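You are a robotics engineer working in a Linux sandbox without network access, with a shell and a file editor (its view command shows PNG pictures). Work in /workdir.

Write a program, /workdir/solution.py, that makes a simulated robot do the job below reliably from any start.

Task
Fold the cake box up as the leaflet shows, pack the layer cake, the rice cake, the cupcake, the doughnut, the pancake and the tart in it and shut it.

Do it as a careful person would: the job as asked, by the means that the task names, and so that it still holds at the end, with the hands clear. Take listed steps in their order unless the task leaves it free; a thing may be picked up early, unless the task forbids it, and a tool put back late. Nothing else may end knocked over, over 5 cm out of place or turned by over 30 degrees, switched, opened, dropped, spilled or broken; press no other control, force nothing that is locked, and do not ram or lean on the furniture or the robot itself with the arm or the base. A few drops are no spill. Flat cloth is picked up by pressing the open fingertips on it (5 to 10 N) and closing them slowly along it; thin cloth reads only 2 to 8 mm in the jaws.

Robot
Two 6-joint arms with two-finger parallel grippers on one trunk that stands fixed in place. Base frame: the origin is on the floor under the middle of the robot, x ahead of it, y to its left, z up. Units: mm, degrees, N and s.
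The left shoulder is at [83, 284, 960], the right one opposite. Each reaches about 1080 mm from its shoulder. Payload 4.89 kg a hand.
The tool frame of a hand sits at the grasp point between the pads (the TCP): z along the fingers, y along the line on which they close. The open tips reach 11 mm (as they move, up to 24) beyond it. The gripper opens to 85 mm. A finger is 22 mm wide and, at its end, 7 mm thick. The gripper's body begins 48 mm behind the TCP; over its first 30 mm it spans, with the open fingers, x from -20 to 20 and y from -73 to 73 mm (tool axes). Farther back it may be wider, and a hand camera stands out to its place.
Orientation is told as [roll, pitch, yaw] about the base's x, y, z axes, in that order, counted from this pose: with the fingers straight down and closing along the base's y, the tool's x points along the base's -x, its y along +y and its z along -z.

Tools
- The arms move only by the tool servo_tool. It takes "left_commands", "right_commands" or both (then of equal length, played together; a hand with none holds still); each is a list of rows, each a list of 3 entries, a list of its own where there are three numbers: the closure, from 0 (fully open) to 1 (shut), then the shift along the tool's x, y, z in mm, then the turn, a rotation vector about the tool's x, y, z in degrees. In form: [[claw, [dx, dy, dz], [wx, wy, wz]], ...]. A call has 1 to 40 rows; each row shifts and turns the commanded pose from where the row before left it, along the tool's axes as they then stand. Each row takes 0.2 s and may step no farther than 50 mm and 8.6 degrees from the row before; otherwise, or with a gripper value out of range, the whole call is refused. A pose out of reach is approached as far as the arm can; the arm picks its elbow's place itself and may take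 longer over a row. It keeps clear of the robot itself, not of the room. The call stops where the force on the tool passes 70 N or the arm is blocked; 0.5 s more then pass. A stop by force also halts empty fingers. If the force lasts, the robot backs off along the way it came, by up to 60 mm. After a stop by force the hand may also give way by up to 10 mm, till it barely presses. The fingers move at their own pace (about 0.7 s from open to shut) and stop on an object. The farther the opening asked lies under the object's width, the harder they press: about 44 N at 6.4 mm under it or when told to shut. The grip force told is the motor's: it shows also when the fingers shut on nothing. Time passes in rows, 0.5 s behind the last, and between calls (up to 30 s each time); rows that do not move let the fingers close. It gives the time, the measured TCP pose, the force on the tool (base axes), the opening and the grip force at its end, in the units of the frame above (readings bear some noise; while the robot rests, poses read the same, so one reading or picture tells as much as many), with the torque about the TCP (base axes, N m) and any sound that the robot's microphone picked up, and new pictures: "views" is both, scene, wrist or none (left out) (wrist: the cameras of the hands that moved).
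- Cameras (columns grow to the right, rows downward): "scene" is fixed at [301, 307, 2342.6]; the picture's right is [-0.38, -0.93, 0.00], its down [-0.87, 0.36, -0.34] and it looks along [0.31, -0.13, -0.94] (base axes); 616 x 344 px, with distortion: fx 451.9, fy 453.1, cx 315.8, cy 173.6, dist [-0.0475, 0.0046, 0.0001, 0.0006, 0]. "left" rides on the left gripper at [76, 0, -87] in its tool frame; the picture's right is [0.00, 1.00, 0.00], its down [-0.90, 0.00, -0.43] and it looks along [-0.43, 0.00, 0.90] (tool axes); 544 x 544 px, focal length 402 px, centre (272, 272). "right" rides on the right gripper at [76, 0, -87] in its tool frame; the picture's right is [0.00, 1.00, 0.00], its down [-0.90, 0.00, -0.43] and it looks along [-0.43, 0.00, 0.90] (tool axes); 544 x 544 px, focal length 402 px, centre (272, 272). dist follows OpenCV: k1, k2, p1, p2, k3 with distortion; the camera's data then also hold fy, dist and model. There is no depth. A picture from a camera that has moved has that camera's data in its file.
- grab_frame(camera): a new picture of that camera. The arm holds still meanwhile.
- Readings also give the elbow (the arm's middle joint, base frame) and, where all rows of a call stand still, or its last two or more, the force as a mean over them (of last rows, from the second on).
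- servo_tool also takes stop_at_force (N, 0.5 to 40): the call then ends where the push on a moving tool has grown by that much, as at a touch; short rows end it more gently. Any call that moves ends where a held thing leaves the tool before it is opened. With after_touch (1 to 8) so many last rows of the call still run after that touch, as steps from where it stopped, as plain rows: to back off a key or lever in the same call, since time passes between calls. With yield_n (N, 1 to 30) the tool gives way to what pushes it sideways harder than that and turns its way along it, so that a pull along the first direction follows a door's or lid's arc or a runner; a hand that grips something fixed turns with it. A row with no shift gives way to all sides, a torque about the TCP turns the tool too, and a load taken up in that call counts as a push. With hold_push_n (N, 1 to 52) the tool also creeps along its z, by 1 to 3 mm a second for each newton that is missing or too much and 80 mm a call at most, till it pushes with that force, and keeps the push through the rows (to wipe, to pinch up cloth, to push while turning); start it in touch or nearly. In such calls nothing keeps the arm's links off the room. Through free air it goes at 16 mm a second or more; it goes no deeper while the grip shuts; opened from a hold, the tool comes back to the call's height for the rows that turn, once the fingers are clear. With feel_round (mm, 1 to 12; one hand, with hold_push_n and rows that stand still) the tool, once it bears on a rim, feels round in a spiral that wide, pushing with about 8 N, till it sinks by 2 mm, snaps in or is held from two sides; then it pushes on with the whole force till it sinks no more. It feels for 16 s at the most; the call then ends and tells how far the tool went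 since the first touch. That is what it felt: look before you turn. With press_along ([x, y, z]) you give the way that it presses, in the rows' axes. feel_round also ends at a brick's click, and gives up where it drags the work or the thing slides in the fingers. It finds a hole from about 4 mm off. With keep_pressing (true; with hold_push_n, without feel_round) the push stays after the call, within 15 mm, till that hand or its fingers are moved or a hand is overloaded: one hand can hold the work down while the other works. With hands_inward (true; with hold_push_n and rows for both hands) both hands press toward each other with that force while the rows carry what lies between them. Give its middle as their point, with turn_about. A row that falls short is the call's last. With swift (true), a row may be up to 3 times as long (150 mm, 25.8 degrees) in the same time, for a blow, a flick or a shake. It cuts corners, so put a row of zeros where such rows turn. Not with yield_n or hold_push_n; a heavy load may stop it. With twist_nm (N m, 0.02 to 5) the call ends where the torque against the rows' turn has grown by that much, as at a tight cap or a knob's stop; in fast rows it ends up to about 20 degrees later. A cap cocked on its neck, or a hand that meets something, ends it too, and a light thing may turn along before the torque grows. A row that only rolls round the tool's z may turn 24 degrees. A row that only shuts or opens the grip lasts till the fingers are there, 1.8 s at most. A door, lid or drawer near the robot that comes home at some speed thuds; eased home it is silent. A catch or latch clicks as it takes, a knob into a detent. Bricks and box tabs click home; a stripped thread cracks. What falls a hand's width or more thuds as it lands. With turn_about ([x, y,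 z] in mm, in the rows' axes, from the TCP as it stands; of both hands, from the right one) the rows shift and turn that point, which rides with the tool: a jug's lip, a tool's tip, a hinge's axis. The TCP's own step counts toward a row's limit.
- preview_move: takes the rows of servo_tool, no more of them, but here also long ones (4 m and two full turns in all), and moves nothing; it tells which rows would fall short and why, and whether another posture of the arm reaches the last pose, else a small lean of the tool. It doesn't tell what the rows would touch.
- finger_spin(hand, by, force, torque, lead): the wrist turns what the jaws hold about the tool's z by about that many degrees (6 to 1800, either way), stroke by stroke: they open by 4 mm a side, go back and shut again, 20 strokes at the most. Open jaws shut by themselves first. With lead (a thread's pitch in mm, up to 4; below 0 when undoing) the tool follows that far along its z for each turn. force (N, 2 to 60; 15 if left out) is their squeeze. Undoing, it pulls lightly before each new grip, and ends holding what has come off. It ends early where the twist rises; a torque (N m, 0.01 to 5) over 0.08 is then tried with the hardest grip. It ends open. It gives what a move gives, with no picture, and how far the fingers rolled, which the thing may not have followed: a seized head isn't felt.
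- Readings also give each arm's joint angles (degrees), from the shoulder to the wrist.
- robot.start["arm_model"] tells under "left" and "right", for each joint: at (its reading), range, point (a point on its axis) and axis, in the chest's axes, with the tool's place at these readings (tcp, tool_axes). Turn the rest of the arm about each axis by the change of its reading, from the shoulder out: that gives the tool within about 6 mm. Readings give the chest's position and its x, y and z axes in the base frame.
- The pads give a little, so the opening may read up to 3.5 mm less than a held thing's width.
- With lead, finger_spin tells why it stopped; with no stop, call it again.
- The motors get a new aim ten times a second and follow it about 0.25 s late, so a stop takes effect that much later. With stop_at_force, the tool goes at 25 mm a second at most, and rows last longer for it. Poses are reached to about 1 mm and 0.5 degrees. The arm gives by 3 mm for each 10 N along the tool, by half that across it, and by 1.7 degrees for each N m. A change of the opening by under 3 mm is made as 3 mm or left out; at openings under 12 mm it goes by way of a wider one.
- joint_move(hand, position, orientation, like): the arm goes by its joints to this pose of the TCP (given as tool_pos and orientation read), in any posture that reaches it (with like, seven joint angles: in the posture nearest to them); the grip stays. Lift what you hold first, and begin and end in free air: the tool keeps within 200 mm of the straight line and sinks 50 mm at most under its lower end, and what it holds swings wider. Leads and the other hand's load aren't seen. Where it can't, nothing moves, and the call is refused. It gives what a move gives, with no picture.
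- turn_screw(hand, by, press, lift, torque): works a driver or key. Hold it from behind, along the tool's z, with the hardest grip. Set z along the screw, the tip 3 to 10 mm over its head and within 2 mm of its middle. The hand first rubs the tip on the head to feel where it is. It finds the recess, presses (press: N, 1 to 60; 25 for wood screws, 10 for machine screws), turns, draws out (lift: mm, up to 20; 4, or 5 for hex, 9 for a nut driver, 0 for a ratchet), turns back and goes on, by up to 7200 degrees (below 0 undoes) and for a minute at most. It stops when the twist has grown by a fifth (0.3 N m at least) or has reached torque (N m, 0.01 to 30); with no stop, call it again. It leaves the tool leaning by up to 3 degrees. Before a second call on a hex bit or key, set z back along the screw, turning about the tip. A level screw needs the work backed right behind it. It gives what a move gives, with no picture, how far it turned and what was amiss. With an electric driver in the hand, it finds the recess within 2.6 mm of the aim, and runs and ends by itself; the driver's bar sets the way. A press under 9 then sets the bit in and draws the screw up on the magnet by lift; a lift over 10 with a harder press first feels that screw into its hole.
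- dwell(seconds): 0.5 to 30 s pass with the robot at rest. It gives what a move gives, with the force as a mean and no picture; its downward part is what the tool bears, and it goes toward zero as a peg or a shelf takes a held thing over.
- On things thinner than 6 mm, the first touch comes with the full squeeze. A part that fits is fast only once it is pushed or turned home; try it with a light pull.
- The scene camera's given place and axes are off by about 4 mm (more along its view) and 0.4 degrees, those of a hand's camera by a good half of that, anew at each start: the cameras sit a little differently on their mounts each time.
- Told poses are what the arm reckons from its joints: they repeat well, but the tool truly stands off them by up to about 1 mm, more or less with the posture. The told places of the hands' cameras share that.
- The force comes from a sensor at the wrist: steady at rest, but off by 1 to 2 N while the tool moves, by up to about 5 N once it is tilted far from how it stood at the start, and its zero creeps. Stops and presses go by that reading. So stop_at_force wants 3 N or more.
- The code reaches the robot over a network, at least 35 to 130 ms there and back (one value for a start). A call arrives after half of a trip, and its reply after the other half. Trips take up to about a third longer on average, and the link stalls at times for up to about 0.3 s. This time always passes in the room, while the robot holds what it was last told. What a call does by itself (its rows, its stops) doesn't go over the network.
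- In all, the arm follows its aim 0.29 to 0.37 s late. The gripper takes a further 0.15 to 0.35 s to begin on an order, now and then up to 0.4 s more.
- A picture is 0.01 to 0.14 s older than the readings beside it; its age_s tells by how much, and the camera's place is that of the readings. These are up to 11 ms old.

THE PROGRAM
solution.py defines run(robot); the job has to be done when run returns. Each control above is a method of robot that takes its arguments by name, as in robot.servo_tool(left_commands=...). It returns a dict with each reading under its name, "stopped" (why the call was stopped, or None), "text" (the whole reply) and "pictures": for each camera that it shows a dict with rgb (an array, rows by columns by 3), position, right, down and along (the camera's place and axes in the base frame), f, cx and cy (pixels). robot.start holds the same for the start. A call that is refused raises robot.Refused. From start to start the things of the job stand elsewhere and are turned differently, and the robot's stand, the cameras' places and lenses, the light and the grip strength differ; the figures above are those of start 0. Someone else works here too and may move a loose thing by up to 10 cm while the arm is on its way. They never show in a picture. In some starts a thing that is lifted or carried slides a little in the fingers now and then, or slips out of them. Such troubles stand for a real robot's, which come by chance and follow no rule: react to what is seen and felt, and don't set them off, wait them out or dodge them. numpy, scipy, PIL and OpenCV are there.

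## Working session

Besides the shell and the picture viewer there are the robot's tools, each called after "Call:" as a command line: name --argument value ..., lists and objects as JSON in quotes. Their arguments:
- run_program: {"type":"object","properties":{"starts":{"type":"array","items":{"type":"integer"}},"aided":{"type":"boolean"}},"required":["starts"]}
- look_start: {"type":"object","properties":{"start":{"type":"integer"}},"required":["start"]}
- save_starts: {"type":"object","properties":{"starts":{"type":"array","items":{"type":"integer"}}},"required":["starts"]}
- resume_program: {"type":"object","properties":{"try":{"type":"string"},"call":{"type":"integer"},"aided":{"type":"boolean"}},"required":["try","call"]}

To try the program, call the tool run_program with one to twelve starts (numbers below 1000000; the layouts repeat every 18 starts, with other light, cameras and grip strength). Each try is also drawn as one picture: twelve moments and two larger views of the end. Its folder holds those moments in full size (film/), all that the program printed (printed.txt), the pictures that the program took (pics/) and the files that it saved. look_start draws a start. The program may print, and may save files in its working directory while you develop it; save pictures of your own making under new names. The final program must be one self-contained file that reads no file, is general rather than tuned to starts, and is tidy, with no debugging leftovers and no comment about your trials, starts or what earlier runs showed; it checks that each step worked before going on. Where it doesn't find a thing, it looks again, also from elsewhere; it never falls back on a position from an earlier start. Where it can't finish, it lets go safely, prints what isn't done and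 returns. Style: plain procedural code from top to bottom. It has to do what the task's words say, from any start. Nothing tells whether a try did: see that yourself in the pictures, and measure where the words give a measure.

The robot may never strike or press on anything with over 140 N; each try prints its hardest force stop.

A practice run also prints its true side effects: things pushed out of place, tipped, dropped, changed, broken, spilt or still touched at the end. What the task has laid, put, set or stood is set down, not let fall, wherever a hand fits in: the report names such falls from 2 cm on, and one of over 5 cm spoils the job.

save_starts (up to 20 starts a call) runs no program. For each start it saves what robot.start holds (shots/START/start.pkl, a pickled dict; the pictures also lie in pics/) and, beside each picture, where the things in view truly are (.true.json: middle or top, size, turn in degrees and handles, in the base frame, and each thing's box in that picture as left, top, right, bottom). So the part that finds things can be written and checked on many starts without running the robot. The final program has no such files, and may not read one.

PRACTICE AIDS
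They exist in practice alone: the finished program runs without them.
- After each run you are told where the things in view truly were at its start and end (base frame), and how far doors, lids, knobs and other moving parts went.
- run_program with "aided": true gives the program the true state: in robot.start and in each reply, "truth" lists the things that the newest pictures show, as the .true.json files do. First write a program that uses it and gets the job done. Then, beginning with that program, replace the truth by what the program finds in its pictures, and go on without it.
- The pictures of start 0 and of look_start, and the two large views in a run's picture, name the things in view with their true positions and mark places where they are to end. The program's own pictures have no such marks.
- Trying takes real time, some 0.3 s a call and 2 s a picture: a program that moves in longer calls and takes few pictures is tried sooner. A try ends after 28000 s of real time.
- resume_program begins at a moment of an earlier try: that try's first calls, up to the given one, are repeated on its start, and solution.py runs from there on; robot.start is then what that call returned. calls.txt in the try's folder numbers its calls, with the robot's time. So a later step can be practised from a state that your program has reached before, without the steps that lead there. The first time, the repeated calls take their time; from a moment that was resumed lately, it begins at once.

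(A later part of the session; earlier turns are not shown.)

```bash
cd /workdir; cat dev/p1_head.py dev/p2_vision.py
```

```text
"""Folds the cake box, packs the six cakes and shuts the lid.

All work is done in a frame that is mirrored in y where needed, so that the lid lies toward +y.
Hand 'F' works at the box's front end and hand 'L' at its lid end.  The box frame has its origin
on the table under the middle of the base, with y toward the lid.  Units are mm, degrees and N.
"""
import re

import cv2
import numpy as np
from scipy.ndimage import distance_transform_edt, map_coordinates
from scipy.optimize import least_squares
from scipy.spatial.transform import Rotation

X, Y, Z = np.eye(3)
DOWN = np.diag([-1.0, 1.0, -1.0])
END = {'F': -1, 'L': 1}
OPEN = 85.0
HOVER = 160.0  # height of the fingertips while the camera looks at a cake, clear of the hand's shadow
CARRY = 78.0   # their height while they carry it
SQUASH = 1.6   # how much they squeeze it at first; a hard grip would leave a dent
CAMERA = np.array([76.0, 0, -87])

# The right half of the flat blank's outline, from the front end to the lid end.
OUTLINE = [(0, -183), (36, -183), (37, -186), (69, -186), (70, -183), (92.4, -183), (95, -139), (133.5, -139),
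           (143.5, -120), (143.5, -80), (144.8, -78), (144.8, 78), (143, 80), (143, 115), (133, 134.4), (96, 134.4),
           (111, 146), (123, 163), (132, 183), (132, 261.5), (92, 277), (87.6, 283), (75.8, 323), (0, 323)]

# Length, width and height of each cake, and how high above its foot the fingertips grip it.
CAKES = {'layer cake': (44, 34, 31, 12), 'rice cake': (44, 34, 31, 12), 'cupcake': (42, 42, 35, 8),
         'doughnut': (46.3, 46.3, 20, 2.5), 'pancake': (52, 30, 23, 2.5), 'tart': (44, 44, 22, 5)}
# The patch of its own colour that a cake shows from above: length, width, height and the width of its hole.
PATCHES = {'layer cake': (44, 34, 30, 0), 'rice cake': (44, 34, 30, 0), 'cupcake': (38, 38, 24, 0),
           'doughnut': (46, 46, 15, 14), 'pancake': (52, 29, 15, 0), 'tart': (44, 44, 15, 28)}
# Colours against the table's, in shade and in glare, on a log scale: red over green, blue over green, brightness.
COLOURS = {'table': [(0.03, -0.03, -0.3), (-0.04, 0.05, 0.15)], 'card': [(-0.2, 0.25, -0.2), (-0.31, 0.38, 0.8)],
           'leaf': [(-0.68, -0.42, -0.3), (-0.52, -0.1, 0.12)], 'layer cake': [(0.82, 0.63, -0.75), (0.18, 0.48, 0.25)],
           'rice cake': [(-0.83, -0.52, 0), (-0.54, 0.02, 0.58)], 'cupcake': [(0.06, 0.92, -0.3), (0, 0.76, 0.22)],
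           'doughnut': [(0.12, -0.2, -0.15), (0.03, -0.16, 0.28)], 'pancake': [(-0.64, -0.5, 0.15), (-0.54, -0.32, 0.6)],
           'tart': [(-0.03, -0.56, 0.1), (-0.15, -0.47, 0.48)]}

state = {'robot': None, 'side': 1, 'table': 740.0, 'edge': None, 'box': None, 'pinned': None, 'carrying': None,
         'packed': [], 'heard': ''}
pose, aim, force, gap, asked, squeeze, table_colour = {}, {}, {}, {}, {}, {}, {}
mount = {'left': np.zeros(6), 'right': np.zeros(6)}


class Stuck(Exception):
    """A step did not work, and trying again did not help."""


# ---------------------------------------------------------------- geometry

def sin(a):
    return np.sin(np.radians(a))


def cos(a):
    return np.cos(np.radians(a))


def turn(axis, angle):
    return Rotation.from_rotvec(np.asarray(axis, float) * angle, degrees=True).as_matrix()


def placed(points, box):
    """Points of the box frame in the work frame."""
    return np.asarray(points, float) @ turn(Z, box[2]).T + [box[0], box[1], state['table']]


def in_box(point):
    return turn(Z, -state['box'][2]) @ (point - placed((0, 0, 0), state['box']))


def tip_length(opening):
    return np.interp(opening, [0, 10, 21, 32, 42.5, 53, 64.4, 75, 85.3],
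                     [23.7, 24.1, 24.1, 23.5, 22.4, 20.5, 17.9, 14.8, 11.0])


def at(tip, axes, opening, box=None):
    """The waypoint that puts the middle of the fingertips at a point of the box frame."""
    box = state['box'] if box is None else box
    return placed(tip - axes[:, 2] * tip_length(opening), box), turn(Z, box[2]) @ axes, opening


def here(hand, shift=(0, 0, 0), opening=None):
    return aim[hand][0] + shift, aim[hand][1], asked[hand] if opening is None else opening


def leaning(hand, lean, spin=0, ahead=0):
    """Tool axes with the wrist leaning toward the hand's own end, and back toward the robot."""
    return turn(Y, -ahead) @ turn(X, -END[hand] * lean) @ turn(Z, -END[hand] * spin) @ DOWN


def lowest(axes):
    """From the middle of the shut fingertips to their lowest point."""
    return -np.sign(axes[2, 0].round(3)) * 11 * axes[:, 0] - np.sign(axes[2, 1].round(3)) * 7 * axes[:, 1]


def tip_of(hand):
    point, axes = pose[hand]
    return in_box(point + axes[:, 2] * tip_length(asked[hand]))


def force_on(hand):
    return turn(Z, -state['box'][2]) @ force[hand]


def in_reach(hand, waypoint):
    point, axes, _ = waypoint
    return np.linalg.norm(point - 242 * axes[:, 2] - [60, END[hand] * 420, 960]) < 905


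def first_in_reach(hand, waypoints):
    return next((waypoint for waypoint in waypoints if in_reach(hand, waypoint)), waypoints[-1])


# ---------------------------------------------------------------- moving

def arm(hand):
    return 'right' if (hand == 'F') == (state['side'] > 0) else 'left'


def note(reply):
    mirror = np.array([1.0, state['side'], 1.0])
    for hand in 'FL':
        name = arm(hand)
        if name + '_tool_pos' in reply:
            axes = Rotation.from_euler('xyz', reply[name + '_orientation'], degrees=True).as_matrix() @ DOWN
            pose[hand] = (mirror * reply[name + '_tool_pos'], mirror[:, None] * axes * mirror)
            force[hand] = mirror * reply[name + '_wrist_force']
            gap[hand] = reply[name + '_opening']
            squeeze[hand] = reply[name + '_gripper_force']
    if state['pinned']:
        hand, offset = state['pinned']
        state['box'] = np.append(pose[hand][0][:2] + offset, state['box'][2])
    state['heard'] += ' '.join(line for line in reply['text'].split('\n') if line.startswith('heard'))
    return reply


def take_stock(reply):
    note(reply)
    for hand in 'FL':
        aim[hand], asked[hand] = pose[hand], min(gap[hand], OPEN)


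def wait(seconds):
    note(state['robot'].dwell(seconds=seconds))


def holding(hand, grip=0.2):
    """A light grip hardly stands out from the noise of the grip force, so readings are summed till the case is plain."""
    excess = squeeze[hand] - grip
    for reading in range(12):
        if not -0.8 < excess < 0.5:
            break
        wait(0.5)
        excess += squeeze[hand] - grip
    return excess > 0


def rows_of(start, waypoints, step):
    """Servo rows through the waypoints, each with the number of the waypoint it leads to."""
    (p0, a0), side, rows = start, state['side'], []
    for number, (p1, a1, opening) in enumerate(waypoints):
        w = Rotation.from_matrix(a0.T @ a1).as_rotvec(degrees=True)
        n = int(max(1, np.ceil(np.linalg.norm(p1 - p0) / step), np.ceil(np.linalg.norm(w) / 8)))
        for i in range(n):
            shift = (a0 @ turn(w, i / n)).T @ (p1 - p0) / n
            closure = float(np.clip(1 - opening / 85.3, 0, 1))
            rows.append(([closure, (shift * [1, side, 1]).tolist(), (w / n * [side, 1, side]).tolist()], number))
        p0, a0 = p1, a1
    return rows


def move(ways, step=40, **options):
    """Leads each hand through its waypoints.  True if they got to the end without a stop."""
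    rows = {hand: rows_of(aim[hand], way, step) for hand, way in ways.items()}
    count = max(map(len, rows.values()))
    for hand, way in ways.items():
        rows[hand] += [([rows[hand][-1][0][0], [0, 0, 0], [0, 0, 0]], len(way) - 1)] * (count - len(rows[hand]))
        asked[hand] = way[-1][2]
    for first in range(0, count, 40):
        commands = {arm(hand) + '_commands': [row for row, _ in rows[hand][first:first + 40]] for hand in ways}
        reply = note(state['robot'].servo_tool(**commands, views='none', **options))
        if reply['stopped'] or 'out of reach' in reply['text']:
            for hand in ways:
                aim[hand] = pose[hand]
            if 'left the tool' not in (reply['stopped'] or '') or (state['carrying'] and not holding(state['carrying'])):
                return False
            row = first + int(re.search(r'stopped in row (\d+)', reply['text']).group(1)) - 1
            return move({hand: way[rows[hand][row][1]:] for hand, way in ways.items()}, step, **options)
    for hand, way in ways.items():
        aim[hand] = way[-1][:2]
        if 'hold_push_n' in options:
            aim[hand] = (pose[hand][0] - force[hand] / 2.7, aim[hand][1])
        elif np.linalg.norm(force[hand]) < 2 and np.linalg.norm(aim[hand][0] - pose[hand][0]) > 1.5:
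            aim[hand] = pose[hand]
    return True


def go(hand, *waypoints, step=40):
    """A move that has to get through."""
    if not move({hand: waypoints}, step):
        raise Stuck('the %s hand was held up on its way' % arm(hand))


def touch(hand, waypoint, step=3, push=4):
    """Creeps toward the waypoint.  True if the hand met something."""
    return not move({hand: [waypoint]}, step, stop_at_force=push)


# ---------------------------------------------------------------- seeing

def look(hand):
    """A picture of the hand's camera, with the camera's place and axes in the work frame."""
    name = arm(hand)
    return as_view(note(state['robot'].grab_frame(camera=name))['pictures'][name], name, gap[hand])


def as_view(picture, name, opening):
    mirror = np.array([1.0, state['side'], 1.0])
    rows, columns = np.indices(picture['rgb'].shape[:2])
    fingers = (rows > picture['cy'] + 44) & (np.abs(columns - picture['cx']) > 1.5 * opening - 15)
    return {'arm': name, 'rgb': cv2.GaussianBlur(picture['rgb'].astype(np.float32), (0, 0), 0.7),
            'clear': (~fingers).astype(np.float32), 'position': mirror * picture['position'], 'f': picture['f'],
            'axes': mirror[:, None] * np.column_stack([picture[k] for k in ('right', 'down', 'along')]),
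            'centre': np.array([picture['cx'], picture['cy']]) - 0.5}


def camera_of(view, error=None):
    """The camera's place and axes, corrected for how it sits on its mount."""
    error = mount[view['arm']] if error is None else error
    return view['position'] + view['axes'] @ error[:3], view['axes'] @ turn(error[3:], 1)


def pixels_of(view, points):
    position, axes = camera_of(view)
    local = (points - position) @ axes
    return view['centre'] + view['f'] * local[..., :2] / np.maximum(local[..., 2:], 1)


def points_of(view, pixels, height, error=None):
    """Where the rays through the pixels come down to the height."""
    position, axes = camera_of(view, error)
    rays = np.concatenate([(pixels - view['centre']) / view['f'], np.ones_like(pixels[..., :1])], -1) @ axes.T
    return position + rays * ((height - position[2]) / rays[..., 2])[..., None]


def colours_at(view, points):
    """The colours at a grid of points, and which of the points are in sight."""
    pixels = pixels_of(view, points).astype(np.float32)
    return cv2.remap(view['rgb'], pixels, None, cv2.INTER_LINEAR), cv2.remap(view['clear'], pixels, None, cv2.INTER_LINEAR) > 0.99


def grid(xs, ys, height):
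    x, y = np.meshgrid(xs, ys, indexing='ij')
    return np.stack([x, y, np.full_like(x, height)], -1)


def whole(half):
    return half + [(-x, y) for x, y in half[::-1]]


def edges_along(corners, height=3.0):
    """Points and outward normals along a line of corners that runs anticlockwise round the card."""
    points, normals = [], []
    for a, b in zip(np.array(corners[:-1], float), np.array(corners[1:], float)):
        length = np.linalg.norm(b - a)
        for distance in np.arange(5, length - 4.9, 4):
            points.append([*(a + (b - a) * distance / length), height])
            normals.append([(b - a)[1] / length, (a - b)[0] / length, 0])
    return np.array(points), np.array(normals)


def find_edges(view, edges, box, width):
    """Searches across the expected edges for the step from white card to what lies beside it."""
    points, normals = edges
    offsets = np.arange(-width - 2, width + 2.1, 0.5)
    lines = placed(points[:, None] + offsets[:, None] * normals[:, None], box)
    colours, clear = colours_at(view, lines)
    blue = colours[..., 2]
    drop = (blue[:, :-6] - blue[:, 6:]) / (blue[:, :-6] + 20)
    slope = np.maximum(blue[:, :-1] - blue[:, 1:], 0) ** 2 + 1e-6
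    near = np.abs(np.arange(slope.shape[1]) - (drop.argmax(1)[:, None] + 2.5)) <= 4
    found = (slope * near * (offsets[:-1] + 0.25)).sum(1) / (slope * near).sum(1)
    good = clear.all(1) & (drop.max(1) > 0.2)
    return good, pixels_of(view, placed(points + found[:, None] * normals, box))[good], clear.all(1)


def fit_box(views, edges, box, widths=(10, 5, 3), calibrate=False):
    """Fits the box's place, and the cameras' mounts if asked, to the edges.  Also gives the share that fits."""
    points, normals = edges
    arms = sorted({view['arm'] for view in views}) if calibrate else []
    values = np.concatenate([box, *[mount[name] for name in arms]])
    stiffness = np.concatenate([[0.05] * 3, *[[0.5] * 3 + [4] * 3 for _ in arms]])
    usual = np.concatenate([box, np.zeros(6 * len(arms))])

    def misses(values):
        errors, parts = dict(zip(arms, values[3:].reshape(-1, 6))), []
        for view, (good, pixels, _) in zip(views, found):
            expected = placed(points[good], values[:3])
            seen = points_of(view, pixels, expected[:, 2], errors.get(view['arm']))
            parts.append(((seen - expected) * (normals[good] @ turn(Z, values[2]).T)).sum(1))
        return np.concatenate(parts)

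    for width in widths:
        found = [find_edges(view, edges, values[:3], width) for view in views]
        for scale in (width, width / 3, width / 6):
            weights = 1 / np.hypot(1, misses(values) / scale) ** 2
            values = least_squares(lambda v: np.append(weights * misses(v), stiffness * (v - usual)), values, x_scale='jac').x
        mount.update(zip(arms, values[3:].reshape(-1, 6)))
    return values[:3], (np.abs(misses(values)) < 1.2).sum() / max(sum(clear.sum() for _, _, clear in found), 40)


def spot_box(views, stage, yaws):
    """The rough place of the box, by matching its shape from above against what is white on the table."""
    tray = [(0, -83), (98, -83), (98, 80)]
    lid = [corner for corner in OUTLINE if corner[1] > 140]
    half = {'flat': OUTLINE, 'walled': [(0, -183), (96, -183), (98, 80)] + lid, 'lid': tray + lid, 'locked': tray + lid,
            'tray': tray + [(94, 250), (0, 250)]}[stage]
    xs, ys = np.arange(400, 1200, 4.0), np.arange(-700, 700, 4.0)
    ground = grid(xs, ys, state['table'])
    white, seen = np.zeros(ground.shape[:2], np.float32), np.zeros(ground.shape[:2], np.float32)
    for view in views:
        colours, clear = colours_at(view, ground)
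        red, blue = colours[..., 0], colours[..., 2]
        low, high = np.percentile(blue[clear & (red > np.median(red[clear]))], [10, 97])
        white += clear * np.clip(6 * ((blue - low) / (high - low) - 0.55), -1, 1)
        seen += clear
    white /= np.maximum(seen, 1)
    best = (-np.inf, None)
    for yaw in yaws:
        shape = np.zeros((181, 181), np.uint8)
        corners = np.array(whole(half)) @ turn(Z, yaw)[:2, :2].T / 4 + 90
        cv2.fillPoly(shape, [(corners[:, ::-1] * 16).round().astype(np.int32)], 1, shift=4)
        inner = cv2.erode(shape, np.ones((9, 9)))
        template = 2.0 * shape - cv2.dilate(shape, np.ones((9, 9))) - 0.7 * inner
        score = cv2.filter2D(white, -1, template.astype(np.float32), borderType=cv2.BORDER_CONSTANT)
        i, j = np.unravel_index(score.argmax(), score.shape)
        if score[i, j] > best[0]:
            best = (score[i, j], np.array([xs[i], ys[j], yaw]))
    return best[1]


def edges_of(stage):
    """The edges of the box that stand out against the table at a stage of the folding."""
    flat = edges_along(whole(OUTLINE))
    if stage == 'flat':
        return flat
    rim = [edges_along([(97, -75), (97, 75)], 49.7), edges_along([(-95.3, 75), (-95.3, -75)], 49.7),
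           edges_along([(-90, -83.5), (90, -83.5)], 51)]
    front, lid = ([part[keep] for part in flat] for keep in (flat[0][:, 1] < -141, flat[0][:, 1] > 150))
    parts = {'walled': [front, lid], 'lid': [lid], 'locked': [lid, rim[2]], 'tray': rim}[stage]
    return np.vstack([part[0] for part in parts]), np.vstack([part[1] for part in parts])


def viewpoint(hand, y, height, spin=0):
    """The waypoint from which the camera has a spot on the box's middle line in the middle of its clear field."""
    axes, box = turn(Z, spin) @ DOWN, state['box']
    offset = height * (Z + 0.235 * axes[:, 0]) - axes @ CAMERA
    tilts = [turn(Y, -ahead) for ahead in (0, 4, 8, 12, 16)]
    return first_in_reach(hand, [(placed(y * Y + tilt @ offset, box), turn(Z, box[2]) @ tilt @ axes, OPEN) for tilt in tilts])


def look_over_box(stage, height=390, spin=0):
    ends = {'F': -50 if stage == 'tray' else -90, 'L': 210}
    move({hand: [viewpoint(hand, ends[hand], height, spin)] * 2 for hand in 'FL'})
    return [look(hand) for hand in 'FL']


def locate(stage):
    """Measures where the box is, searching the whole table if it is not where it was."""
    edges = edges_of(stage)
    for height in (390, 450, 350, 500):
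        views = look_over_box(stage, height)
        fits = [fit_box(views, edges, state['box'])]
        if fits[0][1] < 0.8:
            rough = spot_box(views, stage, range(-45, 46, 3))
            fits += [fit_box(views, edges, start + [0, y, 0], (14, 6, 3)) for start in (fits[0][0], rough) for y in (-20, 0, 20)]
        box, share = max(fits, key=lambda fit: fit[1])
        if share >= 0.5:
            shift, state['box'] = np.abs(box - state['box']).max(), box
            if shift < 30:
                return dict(zip('FL', views))
    raise Stuck('the box was not found')


def learn_table_colour(views):
    """Notes for each camera how the table looks beside the blank; all other colours are told against it."""
    points, normals = edges_of('flat')
    beside = placed(points + 18 * normals, state['box'])
    beside = beside[None, beside[:, 0] > np.median(beside[:, 0])]
    for name in mount:
        samples = [colours_at(view, beside) for view in views if view['arm'] == name]
        table_colour[name] = np.median(np.vstack([colours[clear] for colours, clear in samples]), 0)


def likeness(view, points, kind):
    """1 where the colour is nearest to that kind's, 0 where it is not or out of sight."""
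    colours, clear = colours_at(view, points)
    logs = np.log((colours + 4) / (table_colour[view['arm']] + 4))
    tone, off = np.stack([logs[..., 0] - logs[..., 1], logs[..., 2] - logs[..., 1], 0.4 * logs[..., 1]], -1), {}
    for name, ends in COLOURS.items():
        dull, shiny = np.array(ends) * [1, 1, 0.4]
        share = np.clip((tone - dull) @ (shiny - dull) / np.sum((shiny - dull) ** 2), 0, 1)
        off[name] = np.linalg.norm(tone - dull - share[..., None] * (shiny - dull), axis=-1)
    own = off.pop(kind)
    return clear * np.clip((np.minimum(np.min(list(off.values()), 0), 0.3) - own) / 0.05, 0, 1).astype(np.float32)


def spot_cake(views, name, xs, ys, foot=10):
    """The x, y and yaw at which a patch of the cake's colour and shape lies within the grid, or None."""
    length, width, height, hole = PATCHES[name]
    ground, pitch = grid(xs, ys, state['table'] + foot + height), xs[1] - xs[0]
    u, v = grid(*[np.arange(-40, 40.1, pitch)] * 2, 0).transpose(2, 0, 1)[:2]
    best = (0.55, None)
    for view in views:
        like = likeness(view, ground, name)
        for place in state['packed']:
            like[np.linalg.norm(ground[..., :2] - placed(place, state['box'])[:2], axis=-1) < 22] = 0
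        for yaw in range(0, 180 if length > width else 1, 3 if pitch < 2 else 10):
            along, across = u * cos(yaw) + v * sin(yaw), v * cos(yaw) - u * sin(yaw)
            outside = np.maximum(np.abs(along) - length / 2, np.abs(across) - width / 2) if length > width else np.hypot(u, v) - width / 2
            inner = np.clip(0.5 - outside / pitch, 0, 1) * (np.hypot(u, v) >= hole / 2)
            ring = np.clip(0.5 + outside / pitch, 0, 1) * (outside < 10)
            template = inner / inner.sum() - ring / ring.sum()
            score = cv2.filter2D(like, -1, template.astype(np.float32), borderType=cv2.BORDER_CONSTANT)
            i, j = np.unravel_index(score.argmax(), score.shape)
            if score[i, j] > best[0]:
                best = (score[i, j], np.array([xs[i], ys[j], yaw]))
    state['score'] = best[0]
    return best[1]
```

```bash
cd /workdir; cat dev/p3_fold.py
```

```text
# ---------------------------------------------------------------- finding the blank and bringing it to the table's edge

def survey(y, x=640, pitch=6):
    """Pictures of the table from high up, with the hands that far to either side."""
    move({hand: [(np.array([x, END[hand] * y, 1140.0]), turn(Y, -pitch) @ DOWN, OPEN)] * 2 for hand in 'FL'})
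    return [look(hand) for hand in 'FL']


def find_blank():
    for y, x in ((160, 640), (260, 700), (160, 560)):
        views = survey(y, x)
        box, share = fit_box(views, edges_of('flat'), spot_box(views, 'flat', range(-180, 180, 3)), (12, 6), True)
        if share > 0.6:
            state['side'] = 1 if cos(box[2]) > 0 else -1
            state['box'] = np.array([box[0], state['side'] * box[1], (state['side'] * box[2] + 90) % 180 - 90])
            take_stock(state['robot'].dwell(seconds=0.5))
            return
    raise Stuck('the flat box was not found')


def calibrate():
    """Finds how the hand cameras sit on their mounts, from pictures of the blank with the hands turned."""
    for attempt in range(3):
        for name in mount:
            mount[name] = np.zeros(6)
        views = []
        for spin, height in ((-80, 330), (80, 330), (0, 390)):
            views += look_over_box('flat', height, spin)
        state['box'], share = fit_box(views, edges_of('flat'), state['box'], calibrate=True)
        if share > 0.75:
            return learn_table_colour(views)
        locate('flat')
    raise Stuck('the pictures of the flat box do not agree')


def feel_table_edge():
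    y = placed([(x, y, 0) for x, y in whole(OUTLINE)], state['box'])[:, 1].min() - 35
    spot = lambda x, z: at(np.array([x, y, z]), DOWN, 0, box=(0, 0, 0))
    for x in (555, 480):
        go('F', spot(x, 110), spot(x, 15))
        if not touch('F', spot(x, -12), step=5) and touch('F', spot(state['box'][0], -12), step=5):
            state['edge'] = pose['F'][0][0] + 11
            return go('F', here('F', -25 * X), here('F', 130 * Z - 25 * X))
        go('F', here('F', 110 * Z))
    raise Stuck("the table's edge was not found")


def map_boards():
    """A function that tells how far points on the table are from the leaf boards."""
    xs, ys = np.arange(450, 1150, 4.0), np.arange(-750, 750, 4.0)
    leaf = sum(likeness(view, grid(xs, ys, state['table'] + 10), 'leaf') > 0 for view in survey(380, 660))
    leaf = cv2.morphologyEx((leaf > 0).astype(np.uint8), cv2.MORPH_OPEN, np.ones((3, 3)))
    leaf[xs < state['edge']] = 0
    distance = 4 * distance_transform_edt(leaf == 0) - 6
    return lambda points: map_coordinates(distance, [(points[:, 0] - xs[0]) / 4, (points[:, 1] - ys[0]) / 4], order=1, mode='nearest')


def plan_slide(room):
    """The blank's way to a place where its near side overhangs the table, clear of the boards."""
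    start, rim = state['box'], edges_of('flat')[0][::3]
    working = np.vstack([rim, [(0, 360, 0)]])
    goals = [np.array([state['edge'] + 42, y, 0]) for y in range(-220, 140, 5)]
    goal = max(goals, key=lambda box: min(room(placed(working, box)).min(), 35) - 0.1 * abs(box[1] + 50))
    share = np.linspace(0, 1, int(max(np.linalg.norm(goal[:2] - start[:2]) / 10, abs(goal[2] - start[2]) / 2, 2)) + 1)[:, None]
    bends = [np.array([0, y, yaw]) for y in range(-40, 41, 10) for yaw in (-8, -4, 0, 4, 8)]
    way = lambda bend: start + (goal - start) * share + bend * sin(180 * share)
    return way(max(bends, key=lambda bend: sum(min(room(placed(rim, box)).min(), 12) for box in way(bend)) - 0.05 * np.abs(bend).sum()))


def slide_blank(room):
    """Pushes the blank along with a fingertip in a notch of its outline at either end."""
    for attempt in range(5):
        locate('flat')
        way = plan_slide(room)
        if (np.abs(way[-1] - way[0]) < [7, 20, 2.5]).all():
            return
        notch, off, axes = {}, {}, {}
        for hand, corner in (('F', np.array([95.0, -152, 0])), ('L', np.array([84.0, 294, 0]))):
            flank = np.array([-1 if (placed(corner, way[-1]) - placed(corner, way[0]))[0] > 8 else 1, 1, 1])
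            notch[hand], off[hand] = corner * flank, np.array([14, 4 * END[hand], 0]) * flank
            axes[hand] = leaning(hand, 12 * (hand == 'F'), 0, 25 * flank[0] if flank[0] > 0 else -12)
        spot = lambda hand, z, clear=1, box=None: at(notch[hand] + clear * off[hand] + z * Z - lowest(axes[hand]), axes[hand], 0, box)
        move({hand: [spot(hand, 110), spot(hand, 10)] for hand in 'FL'})
        level = {}
        for hand in 'FL':
            felt = touch(hand, spot(hand, -6))
            level[hand] = (tip_of(hand) + lowest(axes[hand]))[2] - 1 if felt else 0.3
        move({hand: [spot(hand, level[hand])] + [spot(hand, level[hand], 0, box) for box in [way[0], *way, way[-1]]] for hand in 'FL'}, step=15)
        state['box'] = way[-1]
        move({hand: [spot(hand, 3), spot(hand, 110)] for hand in 'FL'})
    raise Stuck("the flat box would not come to the table's edge")


# ---------------------------------------------------------------- holding and creasing

def other(hand):
    return 'L' if hand == 'F' else 'F'


def let_go(hand):
    state['pinned'] = None
    go(hand, here(hand, -110 * aim[hand][1][:, 2]), step=10)


def hold(hand, y, stage, then=None):
    """Locates the box and pins it to the table at a point of its middle line, where it is then to show those edges."""
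    axes, edges = leaning(hand, 30, 90), edges_of(then or stage)
    for attempt in range(3):
        view = locate(stage)[other(hand)]
        seen = 1 if then else fit_box([view], edges, state['box'], (3,))[1]
        go(hand, at(np.array([0, y, 5]) - 130 * axes[:, 2], axes, 30), at(np.array([0, y, 5]) - 60 * axes[:, 2], axes, 30))
        if touch(hand, at(np.array([0, y, 0]), axes, 30), step=5) and tip_of(hand)[2] < 16:
            down = (aim[hand][1].T @ -Z * [1, state['side'], 1]).tolist()
            move({hand: [here(hand)] * 6}, hold_push_n=40, keep_pressing=True, press_along=down)
            box, share = fit_box([look(other(hand))], edges, state['box'], (5, 3))
            stayed = share > 0.3 and np.abs(box - state['box']).max() < (7 if share > 0.7 else 4)
            if force[hand][2] > 25 and (stayed or seen < 0.6):
                state['pinned'] = (hand, (box if stayed and share > 0.7 else state['box'])[:2] - pose[hand][0][:2])
                return
        let_go(hand)
    raise Stuck('the box could not be held down')


def bore(load, hand):
    """How much of an earlier force reading has gone, now that the hand is clear."""
    wait(0.8)
    return np.linalg.norm(load - force_on(hand))


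def pry_up(hand, hinge, out, length, axes):
    """Lifts a flat panel by the grip of a finger's flank on its edge.  Gives where the hinge and the table were felt."""
    face, miss = 11, 0
    for attempt in range(4):
        outside = hinge + out * (length + face + 7 + miss)
        go(hand, at(outside + 70 * Z, axes, 0), at(outside + 10 * Z, axes, 0))
        touch(hand, at(outside - 8 * Z, axes, 0))
        low, free = tip_of(hand)[2], force_on(hand)
        if not touch(hand, at(outside - 16 * out + low * Z, axes, 0), step=1.5):
            go(hand, at(outside + 70 * Z, axes, 0))
            continue
        miss = (tip_of(hand) - hinge) @ out - face - length
        arc = lambda a, press=9 + attempt: at(hinge + out * (miss + length * cos(a) + 1.5 * sin(a) + face - press) + Z * (low - 2 + length * sin(a)), axes, 0)
        go(hand, *[arc(0, press) for press in (0, 2, 4, 6, 8)], *[arc(a) for a in (0, 0, 0, 2, 4, 7, 10, 14, 20, 26, 32, 36, 36, 36)])
        push = (force_on(hand) - free) @ out
        go(hand, arc(36, 0), at(hinge + out * (length + face + 7 + miss) + 22 * Z, axes, 0))
        if push > 4:
            return hinge + out * miss, low
    raise Stuck('a panel would not come up from the table')


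def crease(hand, hinge, out, length, angle, axes, seconds):
    """Folds a flat panel past the angle at which it is to stay, since the card springs back."""
    hinge, out = np.array([*hinge, 0.0]), np.array([*out, 0.0])
    face, heel = 11, -lowest(axes)[2]
    felt, low = pry_up(hand, hinge, out, length, axes)

    def arc(a):
        flank = felt + out * (1.5 * sin(a) + face - np.interp(a, [25, 60], [5.5, 2.5]))
        if a <= 90:
            return at(flank + out * length * cos(a) + Z * (max(low, heel) + length * (sin(a) - sin(11))), axes, 0)
        return at(flank + out * (length - 10) * cos(a) + Z * (heel + 0.5 + (length - 10) * sin(a) - 1.5 * cos(a)), axes, 0)

    go(hand, at(felt + out * (length + face + 5) + Z * max(low, heel), axes, 0), *[arc(a) for a in (11, 11, 11, *range(14, angle, 6), angle)])
    wait(seconds)
    load = force_on(hand)
    go(hand, *[arc(a) for a in np.linspace(angle, angle / 2, 6)], at(felt + out * (0.4 * length + face) + 70 * Z, axes, 0))
    if bore(load, hand) < 1.2:
        raise Stuck('a panel slipped from the finger')


def fold_ear(hand, flank, first, seconds):
    """Sweeps the ear at the hand's own end of a side wall into the box, lifting it over the slots in the base."""
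    end = END[hand]

    def spot(a, z=None, off=0):
        along, normal = np.array([-flank * sin(a), end * cos(a), 0]), np.array([flank * cos(a), end * sin(a), 0])
        flesh = max(np.abs(normal) @ [11, 7, 0], np.abs(normal) @ [8, 13, 0])
        radius, height = np.interp(a, [45, 110], [44, 35]), np.interp(a, [45, 110], [8, 22])
        point = np.array([flank * 96.5, end * 78.2, z or height]) + radius * along + (1.5 + flesh + off) * normal
        return at(point, leaning(hand, np.interp(a, [0, 60], [12, 0])), 0)

    for attempt in range(3):
        off = 10 if first else 42
        go(hand, spot(first, 85, off), spot(first, 14, off), *[spot(a) for a in range(first, 71, 10)])
        if move({hand: [spot(a) for a in (*range(80, 162, 10), 162)]}, stop_at_force=6):
            wait(seconds)
            load = force_on(hand)
            go(hand, *[spot(a, 22) for a in np.linspace(162, 65, 6)], spot(65, 85))
            if bore(load, hand) > 0.3:
                return
        else:
            wall = lambda x, z: at(np.array([flank * x, end * 45, z]), DOWN, 0)
            go(hand, spot(60, 22), spot(60, 85), wall(75, 85), wall(75, 36), wall(92, 36), wall(92, 36), wall(75, 36), wall(75, 85), step=20)
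        first = 20
    raise Stuck('an ear would not fold')


def fold_sides_and_ears():
    hold('L', 25, 'flat')
    for flank in (-1, 1):
        lean = next((a for a in (0, 8, 15) if in_reach('F', at(np.array([flank * 165, -15, 0]), leaning('F', a), 0))), 20)
        crease('F', (flank * 96.5, -15), (flank, 0), 48.2, 152, leaning('F', lean), 10)
    for flank in (1, -1):
        fold_ear('F', flank, 0, 1.5)
    let_go('L')
    hold('F', -20, 'walled')
    for flank in (1, -1):
        fold_ear('L', flank, 0, 1.5)
    let_go('F')


# ---------------------------------------------------------------- the double front wall

def finger(hand, point, lean, across, opening=0):
    """The waypoint that has a point of the fingertips, that far along the jaws' line, at the given point."""
    axes = leaning(hand, lean)
    return at(point - axes[:, 1] * across, axes, opening)


def reach_under(hand, outside, end):
    """Slips the fingertips under an end of the card, at an x outside the table's edge.  Gives the x that was free."""
    for x in (outside, outside - 7):
        spot = lambda beyond, z: finger(hand, np.array([x, end + END[hand] * beyond, z]), 45, -END[hand] * 7)
        go(hand, spot(32, 130), spot(32, 22))
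        if not touch(hand, spot(32, -26), step=5, push=5):
            go(hand, spot(-12, -26), spot(-13, -5), step=6)
            return x * X
    raise Stuck('there is no room to reach under the card')


def front_point(wall, roll, distance):
    """A point on the inner wall's outer face, with the front wall raised and the rest rolled over by these angles."""
    way = lambda a: np.array([0, -cos(a), sin(a)])
    return (np.array([0, -81.5, 1.5]) + 48 * way(wall) + 7 * way(wall + min(roll / 2, 60))
            + distance * way(wall + roll) + 1.5 * way(wall + roll - 90))


def square_sides():
    for flank in (1, -1):
        spot = lambda x, z: at(np.array([flank * x, -45, z]), DOWN, 0)
        go('F', spot(135, 85), spot(135, 36))
        go('F', *[spot(106, 36)] * 3, step=8)
        go('F', spot(125, 36), spot(125, 85))


def raise_front():
    """Stands the front wall up from its overhanging corner and creases the roll."""
    for attempt in range(3):
        corner = reach_under('F', min(state['edge'] - placed((0, -183, 0), state['box'])[0] - 28, -60), -183)
        go('F', *[finger('F', front_point(a, 10, 33) + corner * np.interp(a, [15, 50], [1, 0]), np.interp(a, [30, 90], [45, 30]), 7) for a in range(2, 91, 4)])
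        go('F', *[finger('F', front_point(91, a, 32), np.interp(a, [10, 90], [30, 0]), np.interp(a, [85, 100], [7, -7])) for a in range(15, 126, 10)], step=4)
        wait(3)
        load = force_on('F')
        go('F', *[finger('F', front_point(wall, roll, 38), 0, 7) for wall, roll in ((90, 100), (90, 80), (80, 65), (65, 55), (45, 45))], step=8)
        if bore(load, 'F') > 1.5:
            return
    raise Stuck('the front wall would not come up')


def pinch_front():
    """Straddles the front wall and rolls the inner wall down against it.  True if the two lie together."""
    line = -35 * X

    def pinch(roll):
        # The finger goes low on the inner wall and then rises, which draws the tabs over the base.
        point, lean = front_point(90, roll, np.interp(roll, [125, 155, 180], [32, 43, 36])) + line, (180 - roll) / 2
        opening = (point[1] + 83.5) / cos(lean)
        return finger('F', point, lean, opening / 2, opening - np.interp(roll, [155, 180], [0, 4]))

    go('F', *[finger('F', front_point(42, 42, 38) + line, 45, 28, 56)] * 3)
    go('F', *[finger('F', front_point(wall, roll, 34) + line, 45, 28, 56) for wall, roll in ((50, 50), (65, 60), (80, 70), (90, 80), (90, 90))], step=6)
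    go('F', *[pinch(roll) for roll in (*range(97, 150, 7), *range(150, 181, 3))], step=3)
    wait(0.8)
    height = tip_of('F')[2]
    for lift in (3, 6, 9, 12):
        if gap['F'] > 13:
            go('F', *[at(line + [0, gap['F'] / 2 - 84, height + lift], DOWN, 6.5)] * 4)
    return gap['F'] <= 13


def press_tabs_home():
    """While one hand guides the double wall low down, the other presses its top till the tabs click into their slots."""
    axes = leaning('L', 25)
    top = lambda z, back=0: at(np.array([75, -75, z]) - back * axes[:, 2], axes, 0)
    guide = lambda opening: at(np.array([-35, -78, 8]), DOWN, opening)
    go('F', *[here('F', opening=14)] * 3, guide(14), *[guide(9.5)] * 5, step=5)
    state['pinned'] = None
    go('L', here('L', (0, 0, 25)), here('L', (0, 20, 60)), at(np.array([55, -10, 65]), leaning('L', 35, 90), 30), top(65, 60), top(64))
    for opening in (9.5, 6.5, 10.5, 6.5):
        go('F', *[guide(opening)] * 6)
        go('L', *[top(32)] * 4, step=3)
        go('L', top(50), step=6)
        if 'click' in state['heard']:
            break
    go('F', *[guide(16)] * 4)
    go('L', top(38), top(38), top(64), step=6)
    go('L', top(65, 110))


def lock_front():
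    for attempt in range(3):
        hold('L', 25, 'lid' if attempt else 'walled')
        square_sides()
        if attempt == 0:
            raise_front()
        state['heard'] = ''
        if pinch_front():
            press_tabs_home()
        else:
            let_go('L')
        go('F', *[here('F', opening=40)] * 4, here('F', 100 * Z, 40))
        if 'click' in state['heard']:
            return
    raise Stuck('the front wall did not lock')


# ---------------------------------------------------------------- the lid

def behind_lid(angle, distance):
    """A point on the outer face of the back wall and the lid, raised in one line by the angle."""
    return np.array([0, 81.5 + distance * cos(angle) + 1.5 * sin(angle), 1.5 + distance * sin(angle) - 1.5 * cos(angle)])


def raise_lid():
    """Stands the back wall and the lid up from under the overhanging wing.  They spring half way back."""
    hold('F', -20, 'locked')
    for flank in (1, -1):
        fold_ear('L', flank, 70, 5)
    for attempt in range(3):
        wing = reach_under('L', -112, 273.5)
        back = lambda angle, distance=179: finger('L', behind_lid(angle, distance) + wing, 45, -7)
        go('L', *[back(a) for a in range(0, 100, 3)], step=10)
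        wait(5)
        go('L', *[back(a) for a in range(96, 23, -4)], back(24, 260))
        go('L', here('L', 130 * Z), *[viewpoint('L', 380, 390)] * 2)
        flap = placed(grid(np.arange(-20, 60.0), np.arange(305, 318.0), 3), state['box'])
        if likeness(look('L'), flap, 'card').mean() < 0.3:
            return let_go('F')
    raise Stuck('the lid would not come up')


def crease_wings_and_flap():
    """The box is rocked onto its lid for this, and back onto its base afterwards.  The flap gets
    only half a crease: it has to spring against the front wall to keep the lid shut."""
    hold('F', 180, 'tray', 'lid')
    for flank in (-1, 1):
        crease('L', (flank * 92.2, 228), (flank, 0), 40, 170, DOWN, 5)
    crease('L', (0, 282.6), (0, 1), 40.4, 90, leaning('L', 0, 90), 0.5)
    go('L', here('L', 100 * Y), viewpoint('L', 330, 390))
    let_go('F')
    over_base = lambda z: at(np.array([0, 20, z]), leaning('F', 0, 90), 0)
    go('F', here('F', 70 * Z), over_base(170), over_base(70))
    touch('F', over_base(6), step=4)
    go('F', over_base(170))


def push_onto_table():
    """Two fingertips on the near wall push the tray in from the table's edge."""
    for attempt in range(3):
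        locate('tray')
        way = state['edge'] + 106 - state['box'][0]
        if way < 8:
            return
        spot = lambda x, z, box=None: at(np.array([x, 8, z]), DOWN, OPEN, box)
        goal = np.array([state['box'][0] + way, state['box'][1], 0])
        go('F', spot(-125, 100), spot(-125, 22))
        go('F', spot(-109, 22), spot(-109, 22, goal), step=8)
        state['box'] = goal
        go('F', spot(-125, 22), spot(-125, 100))
    raise Stuck('the tray would not come onto the table')
```

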